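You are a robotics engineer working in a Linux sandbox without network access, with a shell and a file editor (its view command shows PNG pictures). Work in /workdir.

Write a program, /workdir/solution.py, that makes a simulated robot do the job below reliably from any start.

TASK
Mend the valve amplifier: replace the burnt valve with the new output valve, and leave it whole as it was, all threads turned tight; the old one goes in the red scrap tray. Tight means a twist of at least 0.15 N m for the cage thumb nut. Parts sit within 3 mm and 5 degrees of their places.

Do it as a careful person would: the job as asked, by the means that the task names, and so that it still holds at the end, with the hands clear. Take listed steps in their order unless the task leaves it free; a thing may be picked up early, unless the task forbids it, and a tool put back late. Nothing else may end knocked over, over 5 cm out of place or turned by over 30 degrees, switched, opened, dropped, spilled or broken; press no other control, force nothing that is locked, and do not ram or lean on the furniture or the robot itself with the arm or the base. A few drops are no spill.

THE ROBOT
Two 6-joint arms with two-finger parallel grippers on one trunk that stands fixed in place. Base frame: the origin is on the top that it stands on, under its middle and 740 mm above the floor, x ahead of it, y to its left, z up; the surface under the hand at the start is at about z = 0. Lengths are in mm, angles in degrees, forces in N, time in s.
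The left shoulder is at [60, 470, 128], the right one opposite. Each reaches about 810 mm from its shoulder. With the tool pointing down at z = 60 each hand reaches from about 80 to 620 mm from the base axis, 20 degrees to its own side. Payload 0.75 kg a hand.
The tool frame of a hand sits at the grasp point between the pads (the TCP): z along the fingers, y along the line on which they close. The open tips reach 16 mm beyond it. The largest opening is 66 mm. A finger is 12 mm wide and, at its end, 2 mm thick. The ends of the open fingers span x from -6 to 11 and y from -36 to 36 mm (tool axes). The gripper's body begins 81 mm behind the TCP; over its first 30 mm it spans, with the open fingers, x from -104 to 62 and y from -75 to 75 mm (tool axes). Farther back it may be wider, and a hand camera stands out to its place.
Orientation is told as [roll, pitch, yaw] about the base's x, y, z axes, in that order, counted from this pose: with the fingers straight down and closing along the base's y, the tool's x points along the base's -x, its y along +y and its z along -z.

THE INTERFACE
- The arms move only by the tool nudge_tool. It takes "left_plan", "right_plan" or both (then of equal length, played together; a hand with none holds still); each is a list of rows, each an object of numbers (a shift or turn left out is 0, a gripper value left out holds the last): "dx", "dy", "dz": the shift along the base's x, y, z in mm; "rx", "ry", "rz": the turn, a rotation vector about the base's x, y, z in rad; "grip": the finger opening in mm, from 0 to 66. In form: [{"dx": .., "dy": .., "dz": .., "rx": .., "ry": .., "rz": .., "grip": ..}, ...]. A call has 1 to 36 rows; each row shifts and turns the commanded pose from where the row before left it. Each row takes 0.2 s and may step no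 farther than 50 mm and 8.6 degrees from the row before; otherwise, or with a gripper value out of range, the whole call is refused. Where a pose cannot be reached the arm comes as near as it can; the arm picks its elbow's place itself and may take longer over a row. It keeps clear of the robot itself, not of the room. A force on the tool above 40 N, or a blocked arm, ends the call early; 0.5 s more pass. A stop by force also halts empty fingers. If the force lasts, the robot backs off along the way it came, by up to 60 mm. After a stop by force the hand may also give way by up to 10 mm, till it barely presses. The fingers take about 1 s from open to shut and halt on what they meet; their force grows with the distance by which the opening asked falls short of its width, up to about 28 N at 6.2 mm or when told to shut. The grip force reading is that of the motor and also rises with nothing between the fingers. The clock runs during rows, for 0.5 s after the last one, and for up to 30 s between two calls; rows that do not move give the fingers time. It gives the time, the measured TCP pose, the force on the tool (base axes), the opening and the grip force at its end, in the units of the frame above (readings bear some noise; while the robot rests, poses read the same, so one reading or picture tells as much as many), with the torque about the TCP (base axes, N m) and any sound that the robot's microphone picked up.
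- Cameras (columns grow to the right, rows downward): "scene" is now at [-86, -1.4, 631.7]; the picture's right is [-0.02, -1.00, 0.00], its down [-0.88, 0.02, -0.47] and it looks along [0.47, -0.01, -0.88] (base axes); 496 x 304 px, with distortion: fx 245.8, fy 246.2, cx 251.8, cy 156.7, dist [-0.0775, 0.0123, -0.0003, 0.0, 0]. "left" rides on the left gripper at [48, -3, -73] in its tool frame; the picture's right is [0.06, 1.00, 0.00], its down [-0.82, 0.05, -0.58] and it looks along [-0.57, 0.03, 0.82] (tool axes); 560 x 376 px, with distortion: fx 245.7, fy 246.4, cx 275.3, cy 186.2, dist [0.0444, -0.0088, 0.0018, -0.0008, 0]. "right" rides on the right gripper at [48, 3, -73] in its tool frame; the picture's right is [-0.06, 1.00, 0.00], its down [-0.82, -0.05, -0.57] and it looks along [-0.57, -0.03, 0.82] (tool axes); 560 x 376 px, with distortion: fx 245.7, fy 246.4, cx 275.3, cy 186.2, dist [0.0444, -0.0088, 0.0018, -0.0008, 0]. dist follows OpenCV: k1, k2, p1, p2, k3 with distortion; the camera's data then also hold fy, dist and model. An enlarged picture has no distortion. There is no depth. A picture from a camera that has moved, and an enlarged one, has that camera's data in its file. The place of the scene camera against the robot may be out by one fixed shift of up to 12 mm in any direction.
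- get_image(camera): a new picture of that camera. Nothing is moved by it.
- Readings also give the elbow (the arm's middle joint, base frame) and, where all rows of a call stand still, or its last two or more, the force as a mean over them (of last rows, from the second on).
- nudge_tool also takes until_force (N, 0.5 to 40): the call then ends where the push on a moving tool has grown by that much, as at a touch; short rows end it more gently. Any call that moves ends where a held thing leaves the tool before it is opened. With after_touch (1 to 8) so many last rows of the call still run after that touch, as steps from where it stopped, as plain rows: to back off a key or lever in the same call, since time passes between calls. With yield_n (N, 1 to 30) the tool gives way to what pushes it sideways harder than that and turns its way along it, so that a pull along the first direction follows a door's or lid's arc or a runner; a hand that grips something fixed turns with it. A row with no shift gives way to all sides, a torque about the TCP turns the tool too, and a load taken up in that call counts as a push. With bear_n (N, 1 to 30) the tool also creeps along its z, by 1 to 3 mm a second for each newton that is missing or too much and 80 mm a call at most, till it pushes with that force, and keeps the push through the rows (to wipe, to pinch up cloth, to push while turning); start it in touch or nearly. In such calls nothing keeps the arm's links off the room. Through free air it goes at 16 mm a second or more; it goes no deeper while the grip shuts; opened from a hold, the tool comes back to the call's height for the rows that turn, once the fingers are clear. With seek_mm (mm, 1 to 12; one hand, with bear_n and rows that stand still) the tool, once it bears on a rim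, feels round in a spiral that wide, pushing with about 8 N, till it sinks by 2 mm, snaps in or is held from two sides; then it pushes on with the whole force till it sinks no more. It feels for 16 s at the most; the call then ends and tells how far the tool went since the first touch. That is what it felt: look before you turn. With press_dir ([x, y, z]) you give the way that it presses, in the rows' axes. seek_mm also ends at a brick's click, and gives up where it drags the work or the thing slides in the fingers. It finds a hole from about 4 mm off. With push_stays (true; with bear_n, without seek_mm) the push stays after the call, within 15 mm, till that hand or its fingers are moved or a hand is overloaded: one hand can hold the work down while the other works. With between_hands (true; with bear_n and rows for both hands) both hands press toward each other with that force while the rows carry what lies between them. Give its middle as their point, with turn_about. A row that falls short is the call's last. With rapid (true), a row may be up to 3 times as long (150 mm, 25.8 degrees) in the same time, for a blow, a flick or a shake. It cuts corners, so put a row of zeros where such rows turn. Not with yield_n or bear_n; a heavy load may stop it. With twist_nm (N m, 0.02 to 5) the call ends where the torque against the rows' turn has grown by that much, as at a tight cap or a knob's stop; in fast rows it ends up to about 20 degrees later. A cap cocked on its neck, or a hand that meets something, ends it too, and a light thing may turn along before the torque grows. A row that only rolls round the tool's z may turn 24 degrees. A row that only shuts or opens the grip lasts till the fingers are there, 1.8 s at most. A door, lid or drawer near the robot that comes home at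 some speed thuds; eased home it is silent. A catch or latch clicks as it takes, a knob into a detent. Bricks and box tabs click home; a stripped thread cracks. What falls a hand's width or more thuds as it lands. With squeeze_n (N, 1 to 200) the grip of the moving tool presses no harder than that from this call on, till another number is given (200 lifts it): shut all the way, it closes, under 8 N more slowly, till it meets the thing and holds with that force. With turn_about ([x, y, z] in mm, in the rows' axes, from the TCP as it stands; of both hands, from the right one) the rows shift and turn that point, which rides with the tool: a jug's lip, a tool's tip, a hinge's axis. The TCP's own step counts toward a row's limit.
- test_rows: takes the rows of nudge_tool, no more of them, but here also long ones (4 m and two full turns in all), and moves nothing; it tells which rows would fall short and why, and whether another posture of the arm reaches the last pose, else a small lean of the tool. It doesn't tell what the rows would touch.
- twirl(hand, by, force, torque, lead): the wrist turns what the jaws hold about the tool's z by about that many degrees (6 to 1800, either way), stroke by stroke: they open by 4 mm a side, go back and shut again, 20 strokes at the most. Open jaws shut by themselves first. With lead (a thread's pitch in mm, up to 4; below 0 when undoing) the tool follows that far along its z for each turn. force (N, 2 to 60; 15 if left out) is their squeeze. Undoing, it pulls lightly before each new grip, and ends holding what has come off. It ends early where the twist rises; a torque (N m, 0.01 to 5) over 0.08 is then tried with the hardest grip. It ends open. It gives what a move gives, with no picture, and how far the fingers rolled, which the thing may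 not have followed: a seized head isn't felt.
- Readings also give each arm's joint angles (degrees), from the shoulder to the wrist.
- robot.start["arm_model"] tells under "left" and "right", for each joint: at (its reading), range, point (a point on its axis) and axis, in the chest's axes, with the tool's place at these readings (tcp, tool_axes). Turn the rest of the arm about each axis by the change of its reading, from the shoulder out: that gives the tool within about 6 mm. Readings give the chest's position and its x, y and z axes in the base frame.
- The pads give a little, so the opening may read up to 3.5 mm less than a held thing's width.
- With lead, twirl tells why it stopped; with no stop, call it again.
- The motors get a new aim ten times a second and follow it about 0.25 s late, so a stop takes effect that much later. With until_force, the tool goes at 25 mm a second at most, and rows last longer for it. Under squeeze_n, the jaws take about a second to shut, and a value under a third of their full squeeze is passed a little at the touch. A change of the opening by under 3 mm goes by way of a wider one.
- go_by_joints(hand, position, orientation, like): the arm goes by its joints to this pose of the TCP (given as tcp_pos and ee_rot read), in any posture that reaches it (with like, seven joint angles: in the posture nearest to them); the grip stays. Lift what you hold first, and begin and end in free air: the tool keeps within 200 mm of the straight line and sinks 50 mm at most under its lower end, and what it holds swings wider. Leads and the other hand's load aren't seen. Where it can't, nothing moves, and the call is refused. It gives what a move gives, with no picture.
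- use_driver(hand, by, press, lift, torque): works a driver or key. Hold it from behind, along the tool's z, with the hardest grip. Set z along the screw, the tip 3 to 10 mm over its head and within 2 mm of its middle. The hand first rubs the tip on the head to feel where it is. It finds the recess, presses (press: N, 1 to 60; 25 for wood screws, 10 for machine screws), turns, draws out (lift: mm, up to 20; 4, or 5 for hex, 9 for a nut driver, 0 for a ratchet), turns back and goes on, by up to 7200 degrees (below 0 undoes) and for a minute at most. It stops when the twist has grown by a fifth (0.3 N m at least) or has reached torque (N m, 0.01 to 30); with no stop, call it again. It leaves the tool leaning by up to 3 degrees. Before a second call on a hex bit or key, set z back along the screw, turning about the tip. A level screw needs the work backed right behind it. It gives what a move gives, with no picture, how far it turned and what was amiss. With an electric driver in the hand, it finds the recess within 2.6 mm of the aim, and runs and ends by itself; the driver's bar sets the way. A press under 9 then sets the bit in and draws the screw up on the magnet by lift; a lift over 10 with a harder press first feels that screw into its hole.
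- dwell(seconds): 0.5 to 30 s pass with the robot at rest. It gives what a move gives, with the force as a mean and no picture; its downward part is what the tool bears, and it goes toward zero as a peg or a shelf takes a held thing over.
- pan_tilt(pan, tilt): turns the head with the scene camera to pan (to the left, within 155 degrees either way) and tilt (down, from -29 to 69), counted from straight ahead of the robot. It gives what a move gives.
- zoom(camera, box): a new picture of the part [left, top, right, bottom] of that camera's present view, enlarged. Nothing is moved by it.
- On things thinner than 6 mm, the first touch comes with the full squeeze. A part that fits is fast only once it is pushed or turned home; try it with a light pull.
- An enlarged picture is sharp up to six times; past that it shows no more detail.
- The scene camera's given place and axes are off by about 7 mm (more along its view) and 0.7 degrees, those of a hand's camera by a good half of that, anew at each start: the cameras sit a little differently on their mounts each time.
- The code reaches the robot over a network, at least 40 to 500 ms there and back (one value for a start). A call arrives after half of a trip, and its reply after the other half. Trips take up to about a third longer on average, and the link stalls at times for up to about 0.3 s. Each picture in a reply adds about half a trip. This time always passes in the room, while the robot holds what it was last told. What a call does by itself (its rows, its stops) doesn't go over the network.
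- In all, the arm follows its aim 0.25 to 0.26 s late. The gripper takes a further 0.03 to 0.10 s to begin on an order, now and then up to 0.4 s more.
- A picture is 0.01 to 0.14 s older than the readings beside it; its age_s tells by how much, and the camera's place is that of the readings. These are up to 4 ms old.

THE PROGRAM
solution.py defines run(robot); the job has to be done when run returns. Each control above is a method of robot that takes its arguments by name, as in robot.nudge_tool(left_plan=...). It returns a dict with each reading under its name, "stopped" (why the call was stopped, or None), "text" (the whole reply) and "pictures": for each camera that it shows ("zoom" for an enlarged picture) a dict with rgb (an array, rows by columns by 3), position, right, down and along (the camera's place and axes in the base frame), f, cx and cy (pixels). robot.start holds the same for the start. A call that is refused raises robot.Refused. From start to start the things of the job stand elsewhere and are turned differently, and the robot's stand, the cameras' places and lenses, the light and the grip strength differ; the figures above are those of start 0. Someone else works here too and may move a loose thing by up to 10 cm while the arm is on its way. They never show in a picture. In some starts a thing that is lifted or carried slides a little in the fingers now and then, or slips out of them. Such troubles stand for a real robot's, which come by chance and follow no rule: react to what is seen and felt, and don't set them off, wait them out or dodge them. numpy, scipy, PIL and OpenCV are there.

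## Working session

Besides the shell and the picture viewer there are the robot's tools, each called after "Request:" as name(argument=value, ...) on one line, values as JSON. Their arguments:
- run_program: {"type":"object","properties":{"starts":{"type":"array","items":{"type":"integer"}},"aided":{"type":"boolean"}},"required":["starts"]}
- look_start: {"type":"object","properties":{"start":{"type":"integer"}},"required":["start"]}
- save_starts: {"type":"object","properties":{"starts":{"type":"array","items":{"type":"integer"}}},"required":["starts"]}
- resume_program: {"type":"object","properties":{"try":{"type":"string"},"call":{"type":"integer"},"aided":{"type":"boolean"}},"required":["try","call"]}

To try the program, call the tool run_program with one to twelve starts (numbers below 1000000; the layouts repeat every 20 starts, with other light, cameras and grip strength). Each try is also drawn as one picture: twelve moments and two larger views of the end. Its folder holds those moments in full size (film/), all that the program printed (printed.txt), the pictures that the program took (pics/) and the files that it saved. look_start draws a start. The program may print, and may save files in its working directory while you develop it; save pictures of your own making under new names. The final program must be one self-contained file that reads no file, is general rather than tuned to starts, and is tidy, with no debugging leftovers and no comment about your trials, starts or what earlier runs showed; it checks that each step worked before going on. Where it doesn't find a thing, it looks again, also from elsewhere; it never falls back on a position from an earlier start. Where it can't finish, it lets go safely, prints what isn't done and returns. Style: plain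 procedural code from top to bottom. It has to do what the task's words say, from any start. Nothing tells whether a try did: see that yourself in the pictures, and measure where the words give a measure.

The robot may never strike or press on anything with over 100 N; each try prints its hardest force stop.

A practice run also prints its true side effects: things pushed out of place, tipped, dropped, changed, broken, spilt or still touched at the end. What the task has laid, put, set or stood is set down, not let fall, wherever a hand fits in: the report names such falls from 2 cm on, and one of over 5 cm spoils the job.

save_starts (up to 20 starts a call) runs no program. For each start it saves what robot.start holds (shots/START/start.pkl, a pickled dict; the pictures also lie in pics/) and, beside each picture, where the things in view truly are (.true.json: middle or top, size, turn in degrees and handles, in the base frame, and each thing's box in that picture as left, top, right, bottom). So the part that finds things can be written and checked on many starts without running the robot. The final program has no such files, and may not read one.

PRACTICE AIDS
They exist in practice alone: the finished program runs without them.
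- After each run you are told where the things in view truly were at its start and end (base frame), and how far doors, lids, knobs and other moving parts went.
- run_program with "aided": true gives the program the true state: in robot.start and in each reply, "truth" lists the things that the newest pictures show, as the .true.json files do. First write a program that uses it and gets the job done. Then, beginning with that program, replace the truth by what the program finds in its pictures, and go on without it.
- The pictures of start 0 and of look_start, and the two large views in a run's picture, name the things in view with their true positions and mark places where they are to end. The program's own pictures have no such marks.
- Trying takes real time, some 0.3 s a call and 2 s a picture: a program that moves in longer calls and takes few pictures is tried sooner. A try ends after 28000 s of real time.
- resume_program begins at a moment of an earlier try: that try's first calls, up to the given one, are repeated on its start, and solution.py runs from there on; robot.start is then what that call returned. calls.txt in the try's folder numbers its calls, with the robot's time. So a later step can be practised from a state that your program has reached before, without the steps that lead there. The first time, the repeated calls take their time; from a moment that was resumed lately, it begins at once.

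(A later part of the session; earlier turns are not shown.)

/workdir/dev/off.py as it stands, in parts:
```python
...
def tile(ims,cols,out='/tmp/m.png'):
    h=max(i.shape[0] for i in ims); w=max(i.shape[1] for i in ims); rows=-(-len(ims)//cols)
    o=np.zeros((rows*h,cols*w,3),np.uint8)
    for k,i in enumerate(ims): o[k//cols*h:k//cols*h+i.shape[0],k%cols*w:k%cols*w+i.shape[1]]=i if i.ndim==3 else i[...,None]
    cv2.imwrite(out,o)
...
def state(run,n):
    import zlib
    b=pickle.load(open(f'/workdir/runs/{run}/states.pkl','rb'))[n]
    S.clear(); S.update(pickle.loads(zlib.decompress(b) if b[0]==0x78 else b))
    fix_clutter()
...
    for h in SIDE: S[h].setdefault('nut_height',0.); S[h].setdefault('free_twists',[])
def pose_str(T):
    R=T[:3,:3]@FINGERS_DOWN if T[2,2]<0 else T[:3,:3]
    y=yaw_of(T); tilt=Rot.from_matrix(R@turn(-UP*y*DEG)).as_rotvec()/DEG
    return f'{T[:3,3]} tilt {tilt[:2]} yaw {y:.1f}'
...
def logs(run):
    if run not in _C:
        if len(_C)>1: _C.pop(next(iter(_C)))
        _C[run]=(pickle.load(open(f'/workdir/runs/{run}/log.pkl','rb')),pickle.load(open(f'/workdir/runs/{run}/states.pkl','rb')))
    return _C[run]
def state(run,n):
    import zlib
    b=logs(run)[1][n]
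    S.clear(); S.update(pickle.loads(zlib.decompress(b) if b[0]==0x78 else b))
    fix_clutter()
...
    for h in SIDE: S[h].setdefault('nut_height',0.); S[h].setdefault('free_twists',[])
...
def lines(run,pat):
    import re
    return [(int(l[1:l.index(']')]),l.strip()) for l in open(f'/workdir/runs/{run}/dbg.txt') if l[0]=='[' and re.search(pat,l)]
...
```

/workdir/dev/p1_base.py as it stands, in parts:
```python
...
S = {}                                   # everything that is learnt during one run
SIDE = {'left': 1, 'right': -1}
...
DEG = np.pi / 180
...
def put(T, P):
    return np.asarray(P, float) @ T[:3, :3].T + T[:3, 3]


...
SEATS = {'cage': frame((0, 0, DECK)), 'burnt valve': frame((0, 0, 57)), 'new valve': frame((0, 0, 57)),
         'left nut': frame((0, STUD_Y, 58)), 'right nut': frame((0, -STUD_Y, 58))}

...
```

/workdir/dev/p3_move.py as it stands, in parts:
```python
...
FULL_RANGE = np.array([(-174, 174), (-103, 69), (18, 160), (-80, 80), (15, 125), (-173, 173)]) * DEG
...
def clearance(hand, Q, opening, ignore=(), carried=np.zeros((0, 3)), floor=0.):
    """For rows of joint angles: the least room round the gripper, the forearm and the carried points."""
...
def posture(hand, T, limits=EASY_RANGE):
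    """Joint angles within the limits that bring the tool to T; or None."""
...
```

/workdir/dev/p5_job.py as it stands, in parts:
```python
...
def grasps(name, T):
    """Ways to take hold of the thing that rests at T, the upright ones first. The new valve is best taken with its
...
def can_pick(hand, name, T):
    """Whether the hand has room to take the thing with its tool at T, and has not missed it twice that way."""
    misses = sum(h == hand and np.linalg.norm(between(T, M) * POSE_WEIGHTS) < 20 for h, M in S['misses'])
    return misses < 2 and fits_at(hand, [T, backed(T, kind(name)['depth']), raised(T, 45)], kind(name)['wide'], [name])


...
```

```bash
cd /workdir; sed -n 371,720p dev/p5_job.py; cat dev/off.py
```

```text
    twists = np.array(twists) - np.median(S[hand]['free_twists'] or 0.15)
    return (twists > 0.08).sum() >= 4 and np.sort(twists)[-2:].mean() > 0.18


def tighten_nuts():
    """Both hands turn their nuts down, till they are tight."""
    for hand in SIDE:
        go_to_nut(hand)
    hands, last = list(SIDE), {hand: [] for hand in SIDE}
    for _ in range(50):
        strokes(hands, -1, 3 if min(S[hand]['nut_height'] for hand in hands) > 0.4 else 1)
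        for hand in hands:
            twists = S[hand]['free_twists'] if S[hand]['nut_height'] > 0.4 else last[hand]
            twists.append(S['now'][hand + '_ft_torque'][2])
        hands = [hand for hand in hands if not is_tight(hand, last[hand])]
        if not hands:
            break
    dbg('twists', {h: (S[h]['free_twists'], last[h]) for h in SIDE}, tr('cage thumb nut'))
    for hand in SIDE:
        leave_nut(hand)
    if hands:
        raise Missed('a thumb nut does not come tight')


# ---------------------------------------------------------------- the cage

def over_valves(hand):
    return (np.abs((tool(hand) @ S[hand]['hold'])[:2, 3]) < 25).all()


def take_cage_off():
    seat = SEATS['cage']
    if not holder_of('cage') and not mounted('cage'):
        survey('cage')
        if S['at']['cage'][2, 3] < DECK / 2:
            return
    hand = take('cage', SIDE, lambda hand, G: True)
    if over_valves(hand):
        move(hand, over(hand, seat, 30), 5, push=0)
        move(hand, over(hand, seat, 104), 10)
    park(hand)


def press_on(top):
    """Presses on that point with the fingertips."""
    for lean, hand in itertools.product((0, 10, 20), nearer_first(frame(top))):
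        T = upright(top, -90 * SIDE[hand]) @ frame(R=turn((0, -lean * DEG, 0))) @ frame((-4, 0, -16))
        if fits_at(hand, [raised(T, 12), raised(T, 30)], 3):
            stand_by(OTHER[hand])
            travel(hand, raised(T, 30), 3)
            if not take_bearing(hand, look(hand)):
                raise Missed('the amplifier is not where it was')
            settle(hand, raised(T, 10), 1)
            touch_down(hand, T, (3, -2))
            move(hand, T, 3, push=5)
            show(hand, 'pressing home')
            relax(hand, -4)
            return move(hand, raised(T, 30), push=0)


def press_valves_home():
    """A valve pops out of its socket and snaps into it. While a snap is owing, presses on one valve after the other."""
    for y in (VALVE_Y, -VALVE_Y, 0) * 3:
        owing = S['valves_out']
        for again in range(3):
            if S['valves_out'] > (owing if again else 0):
                press_on((0, y, 143))
    dbg('pressed', S['valves_out'], tr('output valve'), tr('rectifier valve'))
    S['valves_out'] = 0


def put_cage_back():
    def suits(hand, G):
        return fits_at(hand, [seat @ G, raised(seat @ G, 104)], 66, ['cage'])

    seat = SEATS['cage']
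    if mounted('cage'):
        return
    if S['valves_out'] > 0:
        take_cage_off()
        press_valves_home()
    hand = take('cage', SIDE, suits)
    if not over_valves(hand):
        travel(hand, over(hand, seat, 104))
        line_up(hand, seat, 100, 2)
    move(hand, over(hand, seat, 16), 7)
    for k in range(10):
        line_up(hand, aside(seat, k, 0.8), 15, 0.6)
        if touch_down(hand, over(hand, aside(seat, k, 0.8), 0), (8, 3, -3)) < 3:
            check_hold(hand, look(hand))
            dbg(put(tool(hand) @ S[hand]['hold'], KINDS['cage']['tips']), tr('valve cage'))
            if S['valves_out'] > 0:
                raise Missed('the cage has loosened a valve')
            if put(tool(hand) @ S[hand]['hold'], KINDS['cage']['tips'])[:, 2].max() < DECK + 4:
                return let_go(hand, seat)
        move(hand, over(hand, seat, 15), 3, push=0)
    raise Missed('the cage does not go over its studs')


# ---------------------------------------------------------------- the valves

def way_into_tray(hand, G):
    """For a valve gripped by G: the tool's poses when its tip meets the tray's floor and when it lies; or None."""
    tray = S['at']['tray']
    across = G[:3, 1] * [1, 1, 0] / np.hypot(G[0, 1], G[1, 1])
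    own = np.array([across, np.cross(UP, across), UP])
    ways = []
    for lean, end, side, shift in itertools.product(range(90, 20, -10), (1, -1), (1, -1), (0, -12)):
        R, flat = (tray[:3, :3] @ turn((-end * a * DEG, 0, 0)) @ np.diag([side, side, 1]) @ own for a in (lean, 90))
        first = frame(put(tray, (shift, -end * 40, 4)) - (KINDS['valve']['hull'] @ R[2]).min() * UP, R)
        slide = (flat - R) @ (66 * UP) * [1, 1, 0] + (20 - put(first, 66 * UP)[2]) * UP
        swing = np.linalg.norm(between(tool(hand), first @ G)[3:]) / DEG * bool(S[hand]['held'])
        cost = 90 - lean + 1.2 * max(0, lean_of(first @ G) - 25) + swing / 15
        ways.append((cost, first @ G, frame(slide) @ first @ G))
    for _, first, last in sorted(ways, key=lambda way: way[0]):
        if lean_of(first) < 60 and fits_at(hand, [last, first, raised(first, 45)], 36, ['burnt valve']):
            return first, last
    return None


def lay_in_tray(hand):
    """Lowers the valve on its tip and lets it swing down between the fingers, till it lies."""
    for _ in range(3):
        way = way_into_tray(hand, inv(S[hand]['hold']))
        if way is None:
            park(hand)
            raise Missed('there is no way into the tray')
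        travel(hand, raised(way[0], 45))
        view, tray = look(hand), S['at']['tray']
        take_bearing(hand, view)
        check_hold(hand, view)
        if not sight(hand, view, 'tray', 12) and not search(scene_view(), 'tray'):
            park(hand)
            raise Missed('the tray is not where it was')
        if np.linalg.norm(between(tray, S['at']['tray'])[:2]) < 6:
            break
        map_table(scene_view())
    first, last = way_into_tray(hand, inv(S[hand]['hold'])) or way
    if np.linalg.norm(between(tool(hand), first)[3:]) > 15 * DEG:
        travel(hand, raised(first, 45))
    move(hand, raised(first, 4))
    set_grip(hand, 0, squeeze_n=9)
    for k in np.linspace(0, 1, 5):
        move(hand, shifted(first, between(first, last) * [*[np.sin(k * np.pi / 2)] * 2, k, 0, 0, 0]), 4, push=1)
        show(hand, 'laying')
    let_go(hand, resting('valve', put(tool(hand), KINDS['valve']['pad']) * [1, 1, 0], 90, yaw_of(S['at']['tray']) + 90))
    set_grip(hand, 42, squeeze_n=200)


def is_scrapped():
    name = 'burnt valve'
    if mounted(name) or holder_of(name):
        return False
    survey('tray', name)
    return in_tray(put(S['at'][name], middle_of(name)))


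def scrap_burnt_valve():
    def suits(hand, G):
        return (not mounted(name) or abs(G[0, 1]) > 0.9) and way_into_tray(hand, G) is not None

    name = 'burnt valve'
    if not is_scrapped():
        hand = take(name, ['right', 'left'], suits)
        if np.linalg.norm((tool(hand) @ S[hand]['hold'])[:2, 3]) < 10:
            move(hand, over(hand, SEATS[name], 32), 5)
        lay_in_tray(hand)
        dbg(tr('burnt valve'))
        if not is_scrapped():
            raise Missed('the burnt valve is not in the tray')


def turn_to_stripe(name):
    """Finds which way the white stripe of a standing valve faces, from one side after the other. Tells if it did."""
    view = scene_view()
    T = find_stripe(enlarged(view, put(S['at'][name], 40 * UP), 65), S['at'][name])
    eye = put(inv(S['at'][name]), view['T'][:3, 3])
    for side in np.degrees(np.arctan2(eye[1], eye[0])) + np.array([120, -120, 180, 60, -60, 0]):
        if T is not None:
            break
        for pitch, hand in itertools.product((0, -15, 15, -30), SIDE):
            spy = S['at'][name] @ backed(grasp(name, side + 180, pitch), 50) @ frame((22, 0, 0))
            if fits_at(hand, [spy], 66, margin=12):
                stand_by(OTHER[hand])
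                travel(hand, spy, 66)
                view = look(hand)
                take_bearing(hand, view)
                if not sight(hand, view, name, 18):
                    raise Missed(f'the {name} is not where it was')
                close = enlarged(placed(view, tool(hand)), put(S['at'][name], 25 * UP), 30, hand)
                T = find_stripe(close, S['at'][name])
                break
    if T is not None:
        S['at'][name] = T
        dbg('valve', pose_str(T), tr('output valve'))
    return T is not None


def check_stripe(hand):
    """Measures how the held valve has turned about its axis, if the hand's camera sees its stripe."""
    hold = S[hand]['hold']
    T = find_stripe(enlarged(look(hand), put(hold, 25 * UP), 30, hand), hold)
    dbg('in hand', T is not None and between(hold, T)[3:] / DEG)
    if T is not None and np.linalg.norm(between(hold, T)[3:]) < 35 * DEG:
        S[hand]['hold'] = T


def fit_new_valve():
    def suits(hand, G):
        return fits_at(hand, [seat @ G, raised(seat @ G, 40), backed(seat @ G, 42)], 42, [name])

    name, seat = 'new valve', SEATS['new valve']
    if mounted(name):
        return
    hand = take(name, nearer_first(S['at'].get(name, seat)), suits)
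    travel(hand, over(hand, seat, 30))
    for k in range(8):
        aim = aside(seat, k, 0.5) @ frame(R=turn(UP * (0, 0, 4, -4, 0, 8, -8, 0)[k] * DEG))
        check_hold(hand, look(hand))
        check_stripe(hand)
        line_up(hand, aim, 19, 0.5)
        dbg(tr('output valve'))
        out_before = S['valves_out']
        if touch_down(hand, over(hand, aim, 0), (11, 6, 2)) < 10:
            for push in (6, 12, 16):
                move(hand, over(hand, seat, 0), 3, push=push)
                show(hand, 'press')
            check_hold(hand, look(hand))
            above = (tool(hand) @ S[hand]['hold'])[2, 3] - seat[2, 3]
            dbg('above', above, S['valves_out'], tr('output valve'))
            if above < (4 if S['valves_out'] < out_before else 1.5):
                return let_go(hand, seat)
        move(hand, raised(tool(hand), 8), 3, push=-6)
        move(hand, over(hand, seat, 22), 4)
    park(hand)
    raise Missed('the new valve does not go into its socket')


# ---------------------------------------------------------------- the job

def get_ready():
    """Finds the amplifier and the loose things, and learns where the hands and their cameras truly are."""
    for hand, s in SIDE.items():
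        q = posture(hand, inv(S['amp']) @ upright((270, 340 * s, 290), -60 * s))
        call('go_by_joints', hand=hand, position=[270, 340 * s, 290], orientation=[0, 0, -60 * s],
             like=np.insert(q / DEG, 2, 0).tolist())
        S[hand]['aim'] = q
        set_grip(hand, 66)
    find_amp()
    survey('tray', 'new valve')
    for hand, s in SIDE.items():
        for x, y, z in ((20, 150, 250), (-20, 190, 270), (10, 120, 280), (-50, 150, 250)):
            known = calibrate_camera(hand)
            move(hand, upright((x, y * s, z), -90 * s), 25)
            if known and take_bearing(hand, look(hand), wide=True):
                break
        else:
            raise Missed(f'the {hand} hand does not find its bearings')


def draw_back():
    """Takes the empty hands away from whatever they are at."""
    for hand in SIDE:
        if not S[hand]['held'] and S[hand]['aim'] is not None:
            relax(hand)
            if S['now'][hand + '_grip_force'] > 5:
                set_grip(hand, min(max(gap(hand) + 7, 29), 66))
            if clearance(hand, S[hand]['q'], gap(hand))[0] < 20:
                for T in (backed(tool(hand), 35), raised(tool(hand), 35), backed(tool(hand), 20)):
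                    if posture(hand, T, FULL_RANGE) is not None:
                        move(hand, T)
                        break
    for hand in SIDE:
        if S[hand]['aim'] is not None and S['clutter'] is not None:
            stand_by(hand)


def regroup():
    """After a mishap: finds the amplifier anew, and takes what has fallen on to it to the table."""
    draw_back()
    if S['clutter'] is not None and not any(S[hand]['held'] for hand in SIDE):
        find_amp()
        fallen = list(S['lost'])
        survey(*fallen)
        for name in fallen:
            if name.endswith('nut') and S['at'][name][2, 3] > DECK / 2:
                rearrange(name)


def look_over():
    """Sees that the cage and its nuts are in their places, and the burnt valve in the tray."""
    scrap_burnt_valve()
    find_amp()


def give_up():
    for hand in SIDE:
        if S[hand]['held'] == 'cage' and over_valves(hand):
            touch_down(hand, over(hand, SEATS['cage'], 0), (8, 3, -3))
            let_go(hand)
        elif S[hand]['held']:
            park(hand)
    draw_back()


STEPS = ((get_ready, 'finding the parts'),
         (undo_nuts, 'undoing the thumb nuts'),
         (take_cage_off, 'taking the cage off'),
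         (scrap_burnt_valve, 'laying the burnt valve in the tray'),
         (fit_new_valve, 'fitting the new valve'),
         (put_cage_back, 'putting the cage back'),
         (put_nuts_on, 'putting the thumb nuts on'),
         (tighten_nuts, 'tightening the thumb nuts'),
         (look_over, 'the last check'))


def attempt(what, *actions):
    """Does the actions in turn, and tells whether all went well."""
    try:
        for action in actions:
            action()
    except Exception as trouble:
        print(f'{what}: {trouble}')
        dbg('TROUBLE', what, trouble, '' if isinstance(trouble, Missed) else __import__('traceback').format_exc())
        return False
    return True


def do_steps(steps):
    """Does each step, after a mishap up to six times more. If one cannot be done, lets go and tells what is left."""
    for k, (step, what) in enumerate(steps):
        dbg('STEP', what, S['now']['time'])
        if not attempt(what, step) and not any(attempt(what, regroup, step) for _ in range(6)):
            for _ in range(3):
                if attempt('letting go', give_up):
                    break
            print('Not done: ' + ', '.join(what for _, what in steps[k:]) + '.')
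            return
    print('The amplifier is mended.')
# offline helpers
import pickle,json,glob,sys,time
for f in sorted(glob.glob('/workdir/dev/p[0-9]_*.py')): exec(open(f).read())
np.set_printoptions(precision=2,suppress=True,linewidth=220)
def dbg(*a): print(*[f'{x:.2f}' if isinstance(x,(float,np.floating)) else x for x in a])
def dbg_fit(tag,views,shape,f): dbg(tag,'score',f['score'],'n',f['count'],'x',f['x'][:3],f['x'][3:]/DEG)
def loadv(f):
    f=f[:-4] if f.endswith('.png') else f
    p=json.load(open(f+'.json')); p['rgb']=cv2.imread(f+'.png')[:,:,::-1].copy(); return make_view(p)
def overlay(view,T,shape,s=1):
    o=cv2.resize(np.ascontiguousarray(view['rgb'][:,:,::-1]),None,fx=s,fy=s,interpolation=cv2.INTER_CUBIC)
    if shape:
        E=shape(put(inv(T),view['T'][:3,3])); uv=project(view,put(T,E[:,:3]))
        for u in uv[in_sight(view,uv)]:
            x,y=((u+.5)*s).astype(int); o[max(y-1,0):y+1,max(x-1,0):x+1]=(0,255,0)
    return o
def tile(ims,cols,out='/tmp/m.png'):
    h=max(i.shape[0] for i in ims); w=max(i.shape[1] for i in ims); rows=-(-len(ims)//cols)
    o=np.zeros((rows*h,cols*w,3),np.uint8)
    for k,i in enumerate(ims): o[k//cols*h:k//cols*h+i.shape[0],k%cols*w:k%cols*w+i.shape[1]]=i if i.ndim==3 else i[...,None]
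    cv2.imwrite(out,o)
def dbg_map(m): pass
def show(*a): pass

def state(run,n):
    import zlib
    b=pickle.load(open(f'/workdir/runs/{run}/states.pkl','rb'))[n]
    S.clear(); S.update(pickle.loads(zlib.decompress(b) if b[0]==0x78 else b))
    fix_clutter()
    S.setdefault('valves_out',0); S.setdefault('misses',[])
    for h in SIDE: S[h].setdefault('nut_height',0.); S[h].setdefault('free_twists',[])
def pose_str(T):
    R=T[:3,:3]@FINGERS_DOWN if T[2,2]<0 else T[:3,:3]
    y=yaw_of(T); tilt=Rot.from_matrix(R@turn(-UP*y*DEG)).as_rotvec()/DEG
    return f'{T[:3,3]} tilt {tilt[:2]} yaw {y:.1f}'
def tr(n): return ''
_C={}
def logs(run):
    if run not in _C:
        if len(_C)>1: _C.pop(next(iter(_C)))
        _C[run]=(pickle.load(open(f'/workdir/runs/{run}/log.pkl','rb')),pickle.load(open(f'/workdir/runs/{run}/states.pkl','rb')))
    return _C[run]
def state(run,n):
    import zlib
    b=logs(run)[1][n]
    S.clear(); S.update(pickle.loads(zlib.decompress(b) if b[0]==0x78 else b))
    fix_clutter()
    S.setdefault('valves_out',0); S.setdefault('misses',[])
    for h in SIDE: S[h].setdefault('nut_height',0.); S[h].setdefault('free_twists',[])
class Replay:
    class Refused(Exception): pass
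    def __init__(s,r): s.r=r
    def get_image(s,**k): return s.r
def hand_view(run,n):
    """state before call n, and look() of that call"""
    name,a,r=logs(run)[0][n-1]; state(run,n-1); S['robot']=Replay(r); return a['camera'],look(a['camera'])
def lines(run,pat):
    import re
    return [(int(l[1:l.index(']')]),l.strip()) for l in open(f'/workdir/runs/{run}/dbg.txt') if l[0]=='[' and re.search(pat,l)]
def zoom_view(run,n):
    """the zoom of call n, placed in the amp frame with the state after it"""
    name,a,r=logs(run)[0][n-1]; state(run,n); v=make_view(r['pictures']['zoom']); c=a['camera']
    if c=='scene': return placed(v,S['scene_fix'])
    return dict(v,T=tool(c)@S[c]['mount'])
def true_at(run,n,name):
    L=logs(run)[0]
    for _,_,r in L[:n][::-1]:
        t=[x for x in r.get('truth',[]) if x['name']==name and 'centre' in x]
        if t: break
    for _,_,r in L[:n][::-1]:
        c=[x for x in r.get('truth',[]) if x['name']=='amplifier chassis']
        if c: break
    c=np.array(c[0]['centre'])*[1,1,0]-[41,0,0]
    return [((np.array(x['centre'])-c).tolist(),x['yaw'],x['tilt']) for x in t]

def fix_clutter():
    c=S['clutter']
    if c is None: return
    c=np.array(c)*1.
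    if c.ndim==2:
        c=np.vstack([c,np.zeros((15,c.shape[1]))]); t=np.maximum(np.maximum(190-TABLE[...,0],np.abs(TABLE[...,1])-280),0); c=np.array([c,t])
    S['clutter']=c
```

```bash
cd /workdir; cat dev/dbg.py; cat dev/g1.py; cat dev/ed.py; cat dev/mock.py | head -80; ls runs | tail -14; ls runs/033_start304
```

```text
# ---- development helpers
import pickle, os
np.set_printoptions(precision=2,suppress=True,linewidth=220)
POSES={}; LOG=[]; OUT=[]; NCALL=[0]
def dbg(*a):
    OUT.append(f'[{NCALL[0]}] '+' '.join(f'{x:.2f}' if isinstance(x,(float,np.floating)) else str(x) for x in a))
    open('dbg.txt','a').write(OUT[-1]+'\n')
def overlay(view,T,shape,s=1):
    o=cv2.resize(np.ascontiguousarray(view['rgb'][:,:,::-1]),None,fx=s,fy=s,interpolation=cv2.INTER_CUBIC)
    hid=cv2.resize(view['hidden'].astype(np.uint8),None,fx=s,fy=s,interpolation=cv2.INTER_NEAREST)
    o[cv2.morphologyEx(hid,cv2.MORPH_GRADIENT,np.ones((2,2)))>0]=(255,0,255)
    if shape:
        E=shape(put(inv(T),view['T'][:3,3])); uv=project(view,put(T,E[:,:3]))
        for u in uv[in_sight(view,uv)]:
            x,y=((u+.5)*s).astype(int); o[max(y-1,0):y+1,max(x-1,0):x+1]=(0,255,0)
    return o
def dbg_fit(tag,views,shape,f):
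    dbg(tag,'score',f['score'],'n',f['count'],'x',f['x'][:3],f['x'][3:]/DEG)
    for i,v in enumerate(views): cv2.imwrite(f"f{NCALL[0]:04d}_{'_'.join(tag.split(' at ')[0].split())}{i}.jpg",overlay(v,f['T'],shape))
def extra(r):
    return ' / '.join(l for l in r['text'].split('\n') if not l.startswith(('left_','right_','chest','head pan','time:','taken')) and 'joints allow' not in l and 'stops so far' not in l and 'f, cx and cy' not in l)
_call=call
def call(name,**a):
    keep_state(); r=_call(name,**a); NCALL[0]+=1
    LOG.append((name,a,r))
    if r['pictures']: POSES[NCALL[0]]={h:tool(h) for h in SIDE}
    e=extra(r)
    if e or r['stopped']: dbg('   >>',name,e,'| STOPPED',r['stopped'])
    return r
def pose_str(T):
    R=T[:3,:3]@FINGERS_DOWN if T[2,2]<0 else T[:3,:3]
    y=yaw_of(T); tilt=Rot.from_matrix(R@turn(-UP*y*DEG)).as_rotvec()/DEG
    return f'{T[:3,3]} tilt {tilt[:2]} yaw {y:.1f}'
def show(h,tag=''):
    r=S['now']; dbg(tag,h,'t',r['time'],pose_str(tool(h)),'F',r[h+'_force'],'T',r[h+'_ft_torque'],'gap',gap(h),'gf',r[h+'_grip_force'],'q6',r[h+'_joint angles'][6])
def truth(name):
    for n,a,r in LOG[::-1]+[(0,0,S['robot'].start)]:
        t=[x for x in r.get('truth',[]) if x['name']==name and 'centre' in x]
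        if t: return t
STATES={}
def keep_state():
    import zlib
    d={k:(v if k!='now' else {a:b for a,b in v.items() if a not in('pictures','truth')}) for k,v in S.items() if k!='robot'}
    if d['clutter'] is not None: d['clutter']=np.clip(d['clutter'],0,255).astype(np.uint8)
    STATES[NCALL[0]]=zlib.compress(pickle.dumps(d),1)
def restore(robot,n,blob):
    import base64
    import zlib; blob=base64.b64decode(blob)
    S.clear(); S.update(pickle.loads(zlib.decompress(blob) if blob[0]==0x78 else blob)); fix_clutter(); S['robot']=robot; NCALL[0]=n
    S.setdefault('valves_out',0); S.setdefault('misses',[])
    for h in SIDE: S[h].setdefault('nut_height',0.); S[h].setdefault('free_twists',[])
def dump():
    keep_state(); pickle.dump(STATES,open('states.pkl','wb'))
    pickle.dump(LOG,open('log.pkl','wb')); pickle.dump(POSES,open('poses.pkl','wb'))
def tr(name): 
    t=truth(name) or []
    c=truth('amplifier chassis') or [x for x in S['robot'].start.get('truth',[]) if x['name']=='amplifier chassis']
    c=np.array(c[0]['centre'])*[1,1,0]-[41,0,0] if c else 0
    return [((np.array(x['centre'])-c).tolist(),x['yaw'],x['tilt']) for x in t]
def dbg_map(m): cv2.imwrite(f'map{NCALL[0]:04d}.jpg',np.clip(m[::-1,::-1]*3+60*(m[::-1,::-1]>0),0,255).astype(np.uint8))
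RESUME=None
def devrun(robot,body):
    if RESUME: restore(robot,*RESUME)
    else: begin(robot)
    try: body()
    except Missed as e: dbg('MISSED',e); print('MISSED',e)
    finally: dump()

def fix_clutter():
    c=S['clutter']
    if c is None: return
    c=np.array(c)*1.
    if c.ndim==2:
        c=np.vstack([c,np.zeros((15,c.shape[1]))]); t=np.maximum(np.maximum(190-TABLE[...,0],np.abs(TABLE[...,1])-280),0); c=np.array([c,t])
    S['clutter']=c
def body():
    do_steps(STEPS)
import re
def sub(f,a,b):
    f=glob.glob(f'/workdir/dev/p{f}_*.py')[0]
    s=open(f).read(); assert s.count(a)==1,(f,a,s.count(a)); open(f,'w').write(s.replace(a,b))
def subdef(name,new):
    for f in glob.glob('/workdir/dev/p[0-9]_*.py'):
        s=open(f).read(); m=re.search(r'^def '+name+r'\(.*?(?=^def |^# |^[A-Z_][A-Z_, ]* = |\Z)',s,re.S|re.M)
        if m:
            open(f,'w').write((s[:m.start()]+(new.strip('\n')+'\n\n\n' if new else '')+s[m.end():]).rstrip('\n')+'\n'); return
    assert 0,name
import glob
# planning test with ideal arms and ideal eyes
exec(open('/workdir/dev/off.py').read())
VERB=[1]
def dbg(*a):
    if VERB[0] and isinstance(a[0],str) and a[0] not in('settled','touched','survey') and (VERB[0]>1 or a[0]!='travel'): print(*[f'{x:.2f}' if isinstance(x,(float,np.floating)) else x for x in a])
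class R0:
    class Refused(Exception): pass
def near_thing(hand):
    for n,T in S['at'].items():
        if n!='tray' and np.linalg.norm(put(T,kind(n)['grip']*UP)-put(tool(hand),kind(n)['pad']))<9: return n
def setgap(hand,o):
    if o is None: return
    n=S[hand]['held'] or near_thing(hand)
    S['now'][hand+'_finger_gap']=kind(n)['width'] if o==0 and n else o
def play(plans,**k):
    for h,p in plans.items():
        rows_of(h,p)
        for a,o in p: setgap(h,o)
        S['now'][h+'_ft_torque']=[0,0,.4 if S[h]['nut_height']<0.2 else .1]
def follow(hand,Q,opening=None,push=None):
    S[hand]['q']=Q[-1]; S[hand]['aim']=Q[-1]; setgap(hand,opening)
    if push and push<0:
        if S[hand]['held'] and not (S[hand]['held'].endswith('nut') and tool(hand)[2,3]>60) or not S[hand]['held']:
            S[hand]['q']=solve(hand,raised(tool(hand),3),Q[-1])
        else: S[hand]['q']=solve(hand,raised(tool(hand),-3),Q[-1])
def call(name,**a):
    if name=='go_by_joints': S[a['hand']]['q']=np.array(a['like'])[JOINTS]*DEG
def look(hand): return dict(T=np.eye(4))
def scene_view(): return dict(T=inv(S['amp'])@frame((-86,0,630)))
def enlarged(v,*a): return v
def take_bearing(*a,**k): return True
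def sight(*a): return True
def check_hold(*a): return True
def calibrate_camera(h): return True
def find_amp(): pass
def map_table(v): pass
def search(v,name,hand=None): S['lost'].discard(name); return name in S['at']
def find_stripe(v,T): return T
def touch_down(hand,T,hs): move(hand,T); return 0
def fresh():
    state('018_start7',19); S['robot']=R0
def search(v,name,hand=None):
    S['lost'].discard(name)
    if name in S['at'] and is_round(name):
        T=S['at'][name]; t=tilt_of(T); best=min(kind(name)['tilts'],key=lambda a:abs(a-t))
        if abs(best-t)>3:
            ax=np.cross(UP,T[:3,2]); ax/=np.linalg.norm(ax); m=put(T,middle_of(name))
            T=shifted(T,np.r_[0,0,0,ax*(best-t)*DEG],m); T[2,3]-=put(T,kind(name)['hull'])[:,2].min(); S['at'][name]=T
    return name in S['at']
def check_stripe(h): pass
_src=open('/workdir/dev/p4_see.py').read()
exec(_src[_src.index('def map_table'):_src.index('def clutter_distance')].replace('def map_table','def real_map'))
def from_run(run,n=None):
    L=logs(run)[0]
    n=n or [k for k,l in lines(run,'STEP undoing')][0]
    m=[i+1 for i,(nm,a,r) in enumerate(L[:n]) if nm=='get_image' and a['camera']=='scene'][-1]
    state(run,n); S['robot']=R0
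    real_map(placed(make_view(L[m-1][2]['pictures']['scene']),S['scene_fix']))
031_start219
032_start219
033_start300
033_start302
033_start304
033_start305
033_start308
033_start309
033_start311
033_start314
033_start315
033_start316
033_start317
033_start318
calls.txt
dbg.txt
f0008_amp0.jpg
f0010_tray0.jpg
f0011_new_valve0.jpg
f0014_bearing_left0.jpg
f0017_bearing_right0.jpg
f0019_bearing_left0.jpg
f0021_bearing_left0.jpg
f0024_bearing_right0.jpg
f0027_bearing_right0.jpg
f0056_bearing_left0.jpg
f0056_hold_left_nut0.jpg
f0074_bearing_right0.jpg
f0074_hold_right_nut0.jpg
f0083_tray0.jpg
f0084_new_valve0.jpg
f0085_left_nut0.jpg
f0086_right_nut0.jpg
f0088_bearing_left0.jpg
f0088_sight_cage0.jpg
f0091_bearing_left0.jpg
f0091_sight_cage0.jpg
f0097_hold_cage0.jpg
f0101_bearing_left0.jpg
f0101_hold_cage0.jpg
f0103_bearing_left0.jpg
f0103_hold_cage0.jpg
f0111_tray0.jpg
f0112_new_valve0.jpg
f0113_left_nut0.jpg
f0114_right_nut0.jpg
f0115_cage0.jpg
f0117_bearing_right0.jpg
f0117_sight_burnt_valve0.jpg
f0120_bearing_right0.jpg
f0120_sight_burnt_valve0.jpg
f0126_hold_burnt_valve0.jpg
f0130_bearing_right0.jpg
f0130_hold_burnt_valve0.jpg
f0130_sight_tray0.jpg
f0144_tray0.jpg
f0145_new_valve0.jpg
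f0146_left_nut0.jpg
f0147_right_nut0.jpg
f0148_cage0.jpg
f0149_burnt_valve0.jpg
f0151_tray0.jpg
f0152_new_valve0.jpg
f0153_left_nut0.jpg
f0154_right_nut0.jpg
f0155_cage0.jpg
f0156_burnt_valve0.jpg
f0160_bearing_left0.jpg
f0160_sight_new_valve0.jpg
f0163_bearing_left0.jpg
f0163_sight_new_valve0.jpg
f0175_hold_new_valve0.jpg
f0177_hold_new_valve0.jpg
f0180_bearing_left0.jpg
f0180_hold_new_valve0.jpg
f0187_bearing_left0.jpg
f0187_hold_new_valve0.jpg
f0194_hold_new_valve0.jpg
f0200_tray0.jpg
f0201_left_nut0.jpg
f0202_right_nut0.jpg
f0203_cage0.jpg
f0204_burnt_valve0.jpg
f0206_bearing_left0.jpg
f0206_sight_cage0.jpg
f0208_bearing_left0.jpg
f0208_sight_cage0.jpg
f0216_hold_cage0.jpg
f0218_bearing_left0.jpg
f0218_hold_cage0.jpg
f0221_bearing_left0.jpg
f0221_hold_cage0.jpg
f0231_hold_cage0.jpg
f0237_tray0.jpg
f0238_left_nut0.jpg
f0239_right_nut0.jpg
f0240_burnt_valve0.jpg
f0242_bearing_left0.jpg
f0242_sight_left_nut0.jpg
f0244_bearing_left0.jpg
f0244_sight_left_nut0.jpg
f0255_hold_left_nut0.jpg
f0257_bearing_left0.jpg
f0257_hold_left_nut0.jpg
f0259_bearing_left0.jpg
f0259_hold_left_nut0.jpg
f0270_tray0.jpg
f0271_right_nut0.jpg
f0272_burnt_valve0.jpg
f0274_bearing_right0.jpg
f0274_sight_right_nut0.jpg
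f0280_amp0.jpg
f0282_tray0.jpg
f0283_right_nut0.jpg
f0284_right_nut0.jpg
f0285_burnt_valve0.jpg
f0287_tray0.jpg
f0288_right_nut0.jpg
f0289_burnt_valve0.jpg
f0294_amp0.jpg
f0296_tray0.jpg
f0297_right_nut0.jpg
f0298_burnt_valve0.jpg
f0300_tray0.jpg
f0301_right_nut0.jpg
f0302_burnt_valve0.jpg
f0307_amp0.jpg
f0309_tray0.jpg
f0310_right_nut0.jpg
f0311_burnt_valve0.jpg
f0313_tray0.jpg
f0314_right_nut0.jpg
f0315_burnt_valve0.jpg
f0320_amp0.jpg
f0322_tray0.jpg
f0323_right_nut0.jpg
f0324_burnt_valve0.jpg
f0326_tray0.jpg
f0327_right_nut0.jpg
f0328_burnt_valve0.jpg
f0333_amp0.jpg
f0335_tray0.jpg
f0336_right_nut0.jpg
f0337_burnt_valve0.jpg
f0339_tray0.jpg
f0340_right_nut0.jpg
f0341_burnt_valve0.jpg
f0346_amp0.jpg
f0348_tray0.jpg
f0349_right_nut0.jpg
f0350_burnt_valve0.jpg
f0352_tray0.jpg
f0353_right_nut0.jpg
f0354_burnt_valve0.jpg
film
film.png
log.pkl
map0011.jpg
map0086.jpg
map0115.jpg
map0149.jpg
map0156.jpg
map0204.jpg
map0240.jpg
map0272.jpg
map0285.jpg
map0289.jpg
map0298.jpg
map0302.jpg
map0311.jpg
map0315.jpg
map0324.jpg
map0328.jpg
map0337.jpg
map0341.jpg
map0350.jpg
map0354.jpg
pics
poses.pkl
printed.txt
solution.py
states.pkl
```

```bash
cd /workdir; cat > /tmp/a.py <<'E'
exec(open('/workdir/dev/off.py').read())
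for n,l in lines('033_start304','TROUBLE|survey|STEP'): print(l[:260])
state('033_start304',289)
name='right nut'; T=S['at'][name]; print(pose_str(T), put(S['amp'],T[:3,3]))
for G in grasps(name,T)[:400:7]:
    for hand in SIDE:
        TT=T@G
        q=posture(hand,TT); qf=posture(hand,TT,FULL_RANGE)
        if qf is None: continue
        print(hand,pose_str(TT),q is not None,qf/DEG,clearance(hand,qf,36,[name],floor=-3), can_pick(hand,name,TT))
E
python3 /tmp/a.py | head -90
```

```text
[1] STEP finding the parts 1.20
[11] survey {'tray': '[  92.26 -275.42    0.13] tilt [-0.02 -0.13] yaw 0.1', 'new valve': '[-142.47   -6.81   -0.01] tilt [ 0.15 -0.  ] yaw 0.0'} unseen []
[17] STEP undoing the thumb nuts 23.00
[81] STEP taking the cage off 265.80
[86] survey {'tray': '[  92.23 -275.39    0.13] tilt [-0.01 -0.1 ] yaw -0.0', 'new valve': '[-142.44   -6.79   -0.04] tilt [ 0.13 -0.02] yaw 0.0', 'left nut': '[ 41.66 212.58   0.11] tilt [-0.03  0.01] yaw 0.0', 'right nut': '[ -88.81 -187.8    -0.03] tilt [0.
[108] STEP laying the burnt valve in the tray 312.10
[115] survey {'tray': '[  92.23 -275.39    0.13] tilt [-0.01 -0.07] yaw 0.0', 'new valve': '[-142.45   -6.8    -0.03] tilt [ 0.13 -0.02] yaw 0.0', 'left nut': '[ 41.65 212.61   0.07] tilt [-0.04  0.03] yaw 0.0', 'right nut': '[ -88.96 -187.73   -0.03] tilt [0.
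[149] survey {'tray': '[  92.21 -275.31    0.17] tilt [-0.03 -0.11] yaw 0.0', 'new valve': '[-142.45   -6.8    -0.03] tilt [ 0.12 -0.02] yaw 0.0', 'left nut': '[ 41.65 212.61   0.07] tilt [-0.04  0.03] yaw 0.0', 'right nut': '[ -88.97 -187.71   -0.02] tilt [0.
[149] STEP fitting the new valve 384.20
[156] survey {'tray': '[  92.19 -275.36    0.18] tilt [-0.04 -0.09] yaw 0.0', 'new valve': '[-142.44   -6.8    -0.03] tilt [ 0.12 -0.02] yaw 0.0', 'left nut': '[ 41.66 212.61   0.07] tilt [-0.04  0.03] yaw 0.0', 'right nut': '[ -88.96 -187.73   -0.03] tilt [0.
[197] STEP putting the cage back 459.20
[204] survey {'tray': '[  92.17 -275.3     0.16] tilt [-0.02 -0.09] yaw 0.0', 'left nut': '[ 41.65 212.61   0.07] tilt [-0.04  0.03] yaw 0.0', 'right nut': '[ -88.96 -187.73   -0.03] tilt [0.01 0.02] yaw -0.0', 'cage': '[105.   342.29   0.14] tilt [0.22 0.08] 
[234] STEP putting the thumb nuts on 523.10
[240] survey {'tray': '[  92.23 -275.4     0.11] tilt [-0.03 -0.09] yaw 0.0', 'left nut': '[ 41.72 212.61   0.06] tilt [-0.04  0.01] yaw 0.0', 'right nut': '[ -88.96 -187.73   -0.03] tilt [0.01 0.02] yaw -0.0', 'burnt valve': '[  91.28 -237.66   21.38] tilt [-
[272] survey {'tray': '[  92.14 -275.31    0.15] tilt [-0.01 -0.1 ] yaw 0.0', 'right nut': '[ -88.96 -187.73   -0.03] tilt [0.01 0.02] yaw -0.0', 'burnt valve': '[  91.29 -237.66   21.39] tilt [-87.92   0.6 ] yaw -90.4'} unseen []
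[274] TROUBLE putting the thumb nuts on the right nut is not where it was
[285] survey {'tray': '[  92.36 -275.73    0.46] tilt [-0.15 -0.31] yaw -0.1', 'right nut': '[-114.39  -92.92   -0.08] tilt [0.01 0.03] yaw -0.0', 'burnt valve': '[  91.6  -238.16   21.39] tilt [-87.97   0.78] yaw -90.5'} unseen []
[289] survey {'tray': '[  92.29 -275.82    0.38] tilt [-0.13 -0.27] yaw -0.0', 'right nut': '[-114.36  -93.02   -0.04] tilt [0.01 0.02] yaw -0.0', 'burnt valve': '[  91.49 -238.19   21.4 ] tilt [-87.94   0.62] yaw -90.4'} unseen []
[289] TROUBLE putting the thumb nuts on the right nut is out of reach
[298] survey {'tray': '[  92.25 -275.8     0.4 ] tilt [-0.14 -0.27] yaw -0.0', 'right nut': '[-114.41  -92.94   -0.07] tilt [0.01 0.03] yaw -0.0', 'burnt valve': '[  91.49 -238.2    21.41] tilt [-87.94   0.63] yaw -90.4'} unseen []
[302] survey {'tray': '[  92.24 -275.8     0.4 ] tilt [-0.14 -0.27] yaw -0.0', 'right nut': '[-114.37  -93.     -0.08] tilt [0.01 0.04] yaw -0.0', 'burnt valve': '[  91.5  -238.19   21.41] tilt [-87.94   0.63] yaw -90.4'} unseen []
[302] TROUBLE putting the thumb nuts on the right nut is out of reach
[311] survey {'tray': '[  92.23 -275.78    0.4 ] tilt [-0.13 -0.27] yaw -0.0', 'right nut': '[-114.42  -92.95   -0.07] tilt [0.01 0.03] yaw -0.0', 'burnt valve': '[  91.48 -238.18   21.41] tilt [-87.94   0.63] yaw -90.4'} unseen []
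[315] survey {'tray': '[  92.23 -275.78    0.4 ] tilt [-0.13 -0.27] yaw -0.0', 'right nut': '[-114.39  -93.     -0.04] tilt [0.   0.02] yaw -0.0', 'burnt valve': '[  91.49 -238.19   21.4 ] tilt [-87.94   0.64] yaw -90.4'} unseen []
[315] TROUBLE putting the thumb nuts on the right nut is out of reach
[324] survey {'tray': '[  92.2  -275.79    0.4 ] tilt [-0.13 -0.24] yaw -0.0', 'right nut': '[-114.4   -92.93   -0.07] tilt [0.01 0.03] yaw -0.0', 'burnt valve': '[  91.5  -238.18   21.41] tilt [-87.94   0.63] yaw -90.4'} unseen []
[328] survey {'tray': '[  92.23 -275.78    0.41] tilt [-0.13 -0.27] yaw -0.0', 'right nut': '[-114.35  -93.01   -0.1 ] tilt [0.01 0.04] yaw -0.0', 'burnt valve': '[  91.5  -238.18   21.41] tilt [-87.94   0.63] yaw -90.4'} unseen []
[328] TROUBLE putting the thumb nuts on the right nut is out of reach
[337] survey {'tray': '[  92.24 -275.8     0.4 ] tilt [-0.14 -0.27] yaw -0.0', 'right nut': '[-114.4   -92.94   -0.07] tilt [0.01 0.03] yaw -0.0', 'burnt valve': '[  91.48 -238.19   21.42] tilt [-87.94   0.62] yaw -90.4'} unseen []
[341] survey {'tray': '[  92.24 -275.79    0.41] tilt [-0.14 -0.27] yaw -0.0', 'right nut': '[-114.38  -93.02   -0.04] tilt [0.   0.02] yaw -0.0', 'burnt valve': '[  91.5 -238.2   21.4] tilt [-87.94   0.65] yaw -90.4'} unseen []
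[341] TROUBLE putting the thumb nuts on the right nut is out of reach
[350] survey {'tray': '[  92.24 -275.78    0.39] tilt [-0.13 -0.27] yaw -0.0', 'right nut': '[-114.41  -92.95   -0.07] tilt [0.01 0.03] yaw -0.0', 'burnt valve': '[  91.5  -238.17   21.42] tilt [-87.94   0.62] yaw -90.4'} unseen []
[354] survey {'tray': '[  92.2  -275.78    0.39] tilt [-0.13 -0.25] yaw -0.0', 'right nut': '[-114.38  -93.     -0.08] tilt [0.01 0.04] yaw -0.0', 'burnt valve': '[  91.49 -238.18   21.41] tilt [-87.95   0.64] yaw -90.4'} unseen []
[354] TROUBLE putting the thumb nuts on the right nut is out of reach
[-114.36  -93.02   -0.04] tilt [0.01 0.02] yaw -0.0 [89.48  1.31 -0.04]
left [-114.36  -94.52   23.46] tilt [0.01 0.02] yaw -90.0 True [86.19 29.38 87.28 -2.22 65.34 -2.95] [-30.69] False
left [-113.61  -94.32   23.46] tilt [0.01 0.02] yaw -60.0 True [86.12 29.39 87.26 -2.25 65.39 26.98] [-30.71] False
right [-113.61  -94.32   23.46] tilt [0.01 0.02] yaw -60.0 True [ 88.1   32.44  83.12  -4.02  64.17 147.69] [-30.71] False
left [-115.66  -93.77   23.46] tilt [0.01 0.02] yaw -150.0 True [ 86.29  29.21  87.57  -2.13  65.2  -62.9 ] [-28.74] False
right [-115.66  -93.77   23.46] tilt [0.01 0.02] yaw -150.0 True [  88.36   32.55   82.92   -4.03   64.3  -122.05] [-28.74] False
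left [-115.81  -92.63   23.46] tilt [0.01 0.02] yaw 165.0 True [  86.27   29.05   87.85   -2.07   65.12 -107.95] [-34.88] False
right [-115.81  -92.63   23.46] tilt [0.01 0.02] yaw 165.0 True [ 88.37  32.76  82.54  -4.    64.48 -77.04] [-34.88] False
left [-114.33  -92.94   23.58] tilt [-9.65  2.61] yaw -105.0 True [ 84.65  23.97  97.25   2.51  51.51 -22.3 ] [-27.1] False
right [-114.33  -92.94   23.58] tilt [-9.65  2.61] yaw -105.0 False [  87.38   39.34   71.29   -2.03   78.93 -168.55] [-27.1] False
left [-115.14  -90.08   23.06] tilt [-9.65 -2.57] yaw 105.0 False [  87.01   23.41   98.29   -4.66   50.63 -165.69] [-33.13] False
right [-115.14  -90.08   23.06] tilt [-9.65 -2.57] yaw 105.0 True [ 89.45  39.83  70.5   -6.84  79.05 -15.21] [-33.13] False
left [-114.31  -93.09   23.58] tilt [8.67 5.02] yaw 120.0 True [  84.37   35.13   77.69    2.05   78.48 -156.11] [-18.88] False
right [-114.31  -93.09   23.58] tilt [8.67 5.02] yaw 120.0 True [ 85.81  28.01  91.48   3.21  52.31 -38.57] [-18.87] False
left [-112.21  -90.87   23.06] tilt [-7.07  7.09] yaw 45.0 True [ 82.44  25.61  94.56   7.72  56.37 122.85] [-18.49] False
right [-112.21  -90.87   23.06] tilt [-7.07  7.09] yaw 45.0 True [85.33 38.31 73.29  2.52 75.99 37.97] [-18.49] False
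left [-114.43  -93.06   23.58] tilt [ 5.01 -8.64] yaw 30.0 True [ 89.87  32.32  82.7  -11.46  72.29 124.28] [-32.34] False
right [-114.43  -93.06   23.58] tilt [ 5.01 -8.64] yaw 30.0 True [ 91.79  29.81  88.34 -14.27  57.08  66.52] [-32.33] False
left [-111.42  -93.81   23.06] tilt [2.59 9.68] yaw -15.0 True [81.95 31.94 83.51  7.58 71.   63.91] [-15.74] False
right [-111.42  -93.81   23.06] tilt [2.59 9.68] yaw -15.0 True [83.73 31.8  84.98  7.15 62.03 93.26] [-15.74] False
left [-114.44  -93.02   23.58] tilt [ 0.01 -9.98] yaw -0.0 True [ 90.45  29.25  88.12 -13.47  65.17  96.46] [-36.89] False
right [-114.44  -93.02   23.58] tilt [ 0.01 -9.98] yaw -0.0 True [ 92.31  32.83  83.02 -14.98  64.51  96.58] [-36.89] False
left [-115.52  -97.35   22.4 ] tilt [19.32 -5.16] yaw -105.0 True [ 88.76  43.46  64.35  -7.92  93.37 -14.55] [-36.52] False
right [-115.52  -97.35   22.4 ] tilt [19.32 -5.16] yaw -105.0 True [  90.36   22.33  103.46  -12.45   34.83 -159.  ] [-36.51] False
left [-113.52  -91.57   23.43] tilt [-17.32  10.02] yaw -120.0 True [ 80.64  21.29 103.91  17.55  42.92 -51.97] [-8.21] False
right [-113.52  -91.57   23.43] tilt [-17.32  10.02] yaw -120.0 True [  84.84   46.35   60.08    3.91   91.71 -156.53] [-8.21] False
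left [-116.6   -89.13   22.41] tilt [-17.32  -9.98] yaw 120.0 True [  90.56   20.12  105.99  -18.29   39.55 -137.23] [-37.57] False
right [-116.6   -89.13   22.41] tilt [-17.32  -9.98] yaw 120.0 True [ 92.33  46.34  60.3  -13.39  90.83 -26.84] [-37.57] False
left [-113.18  -94.2    23.43] tilt [14.15 14.16] yaw 135.0 True [  81.1    40.47   69.8     9.4    88.4  -145.48] [0.68] False
right [-113.18  -94.2    23.43] tilt [14.15 14.16] yaw 135.0 True [ 81.4   26.43  96.23  17.99  47.37 -67.47] [0.7] False
left [-110.47  -90.77   22.4 ] tilt [-9.99 17.34] yaw 30.0 True [77.6  26.08 95.92 21.57 56.53 95.05] [-23.83] False
right [-110.47  -90.77   22.4 ] tilt [-9.99 17.34] yaw 30.0 True [81.48 41.96 68.54 11.41 82.53 47.44] [-23.83] False
left [-115.97  -93.45   23.43] tilt [  5.18 -19.3 ] yaw 15.0 True [ 94.32  33.4   82.69 -22.17  73.78 117.83] [-50.95] False
right [-115.97  -93.45   23.43] tilt [  5.18 -19.3 ] yaw 15.0 True [ 96.41  30.86  88.47 -26.92  59.02  92.45] [-50.95] False
left [-109.87  -93.02   22.4 ] tilt [ 0.01 20.02] yaw -0.0 True [77.46 32.32 84.91 18.7  71.   69.63] [-11.99] False
right [-109.87  -93.02   22.4 ] tilt [ 0.01 20.02] yaw -0.0 True [79.66 35.38 80.62 16.91 69.1  71.  ] [-11.96] False
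left [-115.18  -89.93   23.01] tilt [-28.97  -7.74] yaw -75.0 False [ 89.18  16.46 115.61 -22.6   21.79  32.54] [-28.68] False
right [-115.18  -89.93   23.01] tilt [-28.97  -7.74] yaw -75.0 False [ 91.3   57.52  41.53 -11.76 109.69 165.08] [-28.68] False
left [-117.26  -98.04   21.51] tilt [ 25.99 -14.98] yaw -120.0 True [ 92.32  49.66  55.63 -16.2  103.29 -26.29] [-48.17] False
right [-117.26  -98.04   21.51] tilt [ 25.99 -14.98] yaw -120.0 True [  95.32   21.14  109.23  -39.3    28.57 -117.08] [-48.17] False
left [-112.09  -90.76   23.  ] tilt [-21.21  21.23] yaw -135.0 True [ 75.07  22.45 105.58  37.38  45.42 -86.43] [-10.18] False
right [-112.09  -90.76   23.  ] tilt [-21.21  21.23] yaw -135.0 True [  81.13   51.82   52.63   12.97  100.09 -144.79] [-10.18] False
left [-118.46  -88.92   21.51] tilt [-21.21 -21.19] yaw 135.0 True [ 96.17  20.44 109.2  -41.86  39.12 -98.58] [-40.32] False
right [-118.46  -88.92   21.51] tilt [-21.21 -21.19] yaw 135.0 True [ 96.24  50.88  54.73 -22.77  97.64 -37.99] [-40.32] False
left [-111.58  -94.62   23.  ] tilt [15.01 26.  ] yaw 150.0 True [  76.92   43.74   66.79   19.13   93.23 -135.92] [-10.51] False
right [-111.58  -94.62   23.  ] tilt [15.01 26.  ] yaw 150.0 True [ 76.29  28.98  95.21  32.64  53.1  -95.69] [-10.51] False
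left [-108.76  -91.52   21.5 ] tilt [-7.76 29.  ] yaw 15.0 True [73.13 30.69 91.28 31.6  66.06 72.14] [-25.15] False
right [-108.76  -91.52   21.5 ] tilt [-7.76 29.  ] yaw 15.0 True [77.1  43.   69.79 22.09 83.2  55.09] [-25.15] False
right [-112.56  -99.72   20.39] tilt [38.64 10.37] yaw -75.0 False [ 81.52  18.98 118.52  66.91  15.7   91.15] [-8.61] False
left [-116.67  -89.     22.32] tilt [-34.64 -19.98] yaw -60.0 False [ 95.64  17.31 119.72 -72.05  25.29  97.91] [-40.28] False
right [-116.67  -89.     22.32] tilt [-34.64 -19.98] yaw -60.0 False [ 95.11  66.56  27.61 -23.21 121.11 149.79] [-40.28] False
left [-119.26  -97.92   20.39] tilt [ 28.29 -28.26] yaw -135.0 True [ 96.65  53.12  53.06 -26.99 107.43 -37.27] [-40.11] False
right [-119.26  -97.92   20.39] tilt [ 28.29 -28.26] yaw -135.0 True [101.63  24.   109.61 -63.68  37.25 -77.66] [-40.11] False
left [-110.34  -90.7    22.32] tilt [-20.    34.66] yaw -150.0 True [  69.82   27.71  101.31   48.1    57.93 -110.65] [-21.61] False
right [-110.34  -90.7    22.32] tilt [-20.    34.66] yaw -150.0 True [  76.79   54.04   52.39   24.09  102.01 -134.5 ] [-21.6] False
left [-120.36  -89.55   20.39] tilt [-19.99 -34.62] yaw 150.0 True [102.06  24.91 106.63 -56.53  50.58 -69.53] [-48.86] False
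```

```bash
cd /workdir; rm -f /tmp/m.png; cat > /tmp/a.py <<'E'
exec(open('/workdir/dev/off.py').read())
L=logs('033_start304')[0]
ims=[]
for n in (286,):
    print(L[n-1][0],L[n-1][1])
    ims.append(cv2.resize(L[n-1][2]['pictures']['scene']['rgb'][:,:,::-1],None,fx=2.2,fy=2.2))
ims.append(cv2.imread('runs/033_start304/map0289.jpg'))
tile(ims,1)
E
python3 /tmp/a.py
```

```text
get_image {'camera': 'scene'}
```

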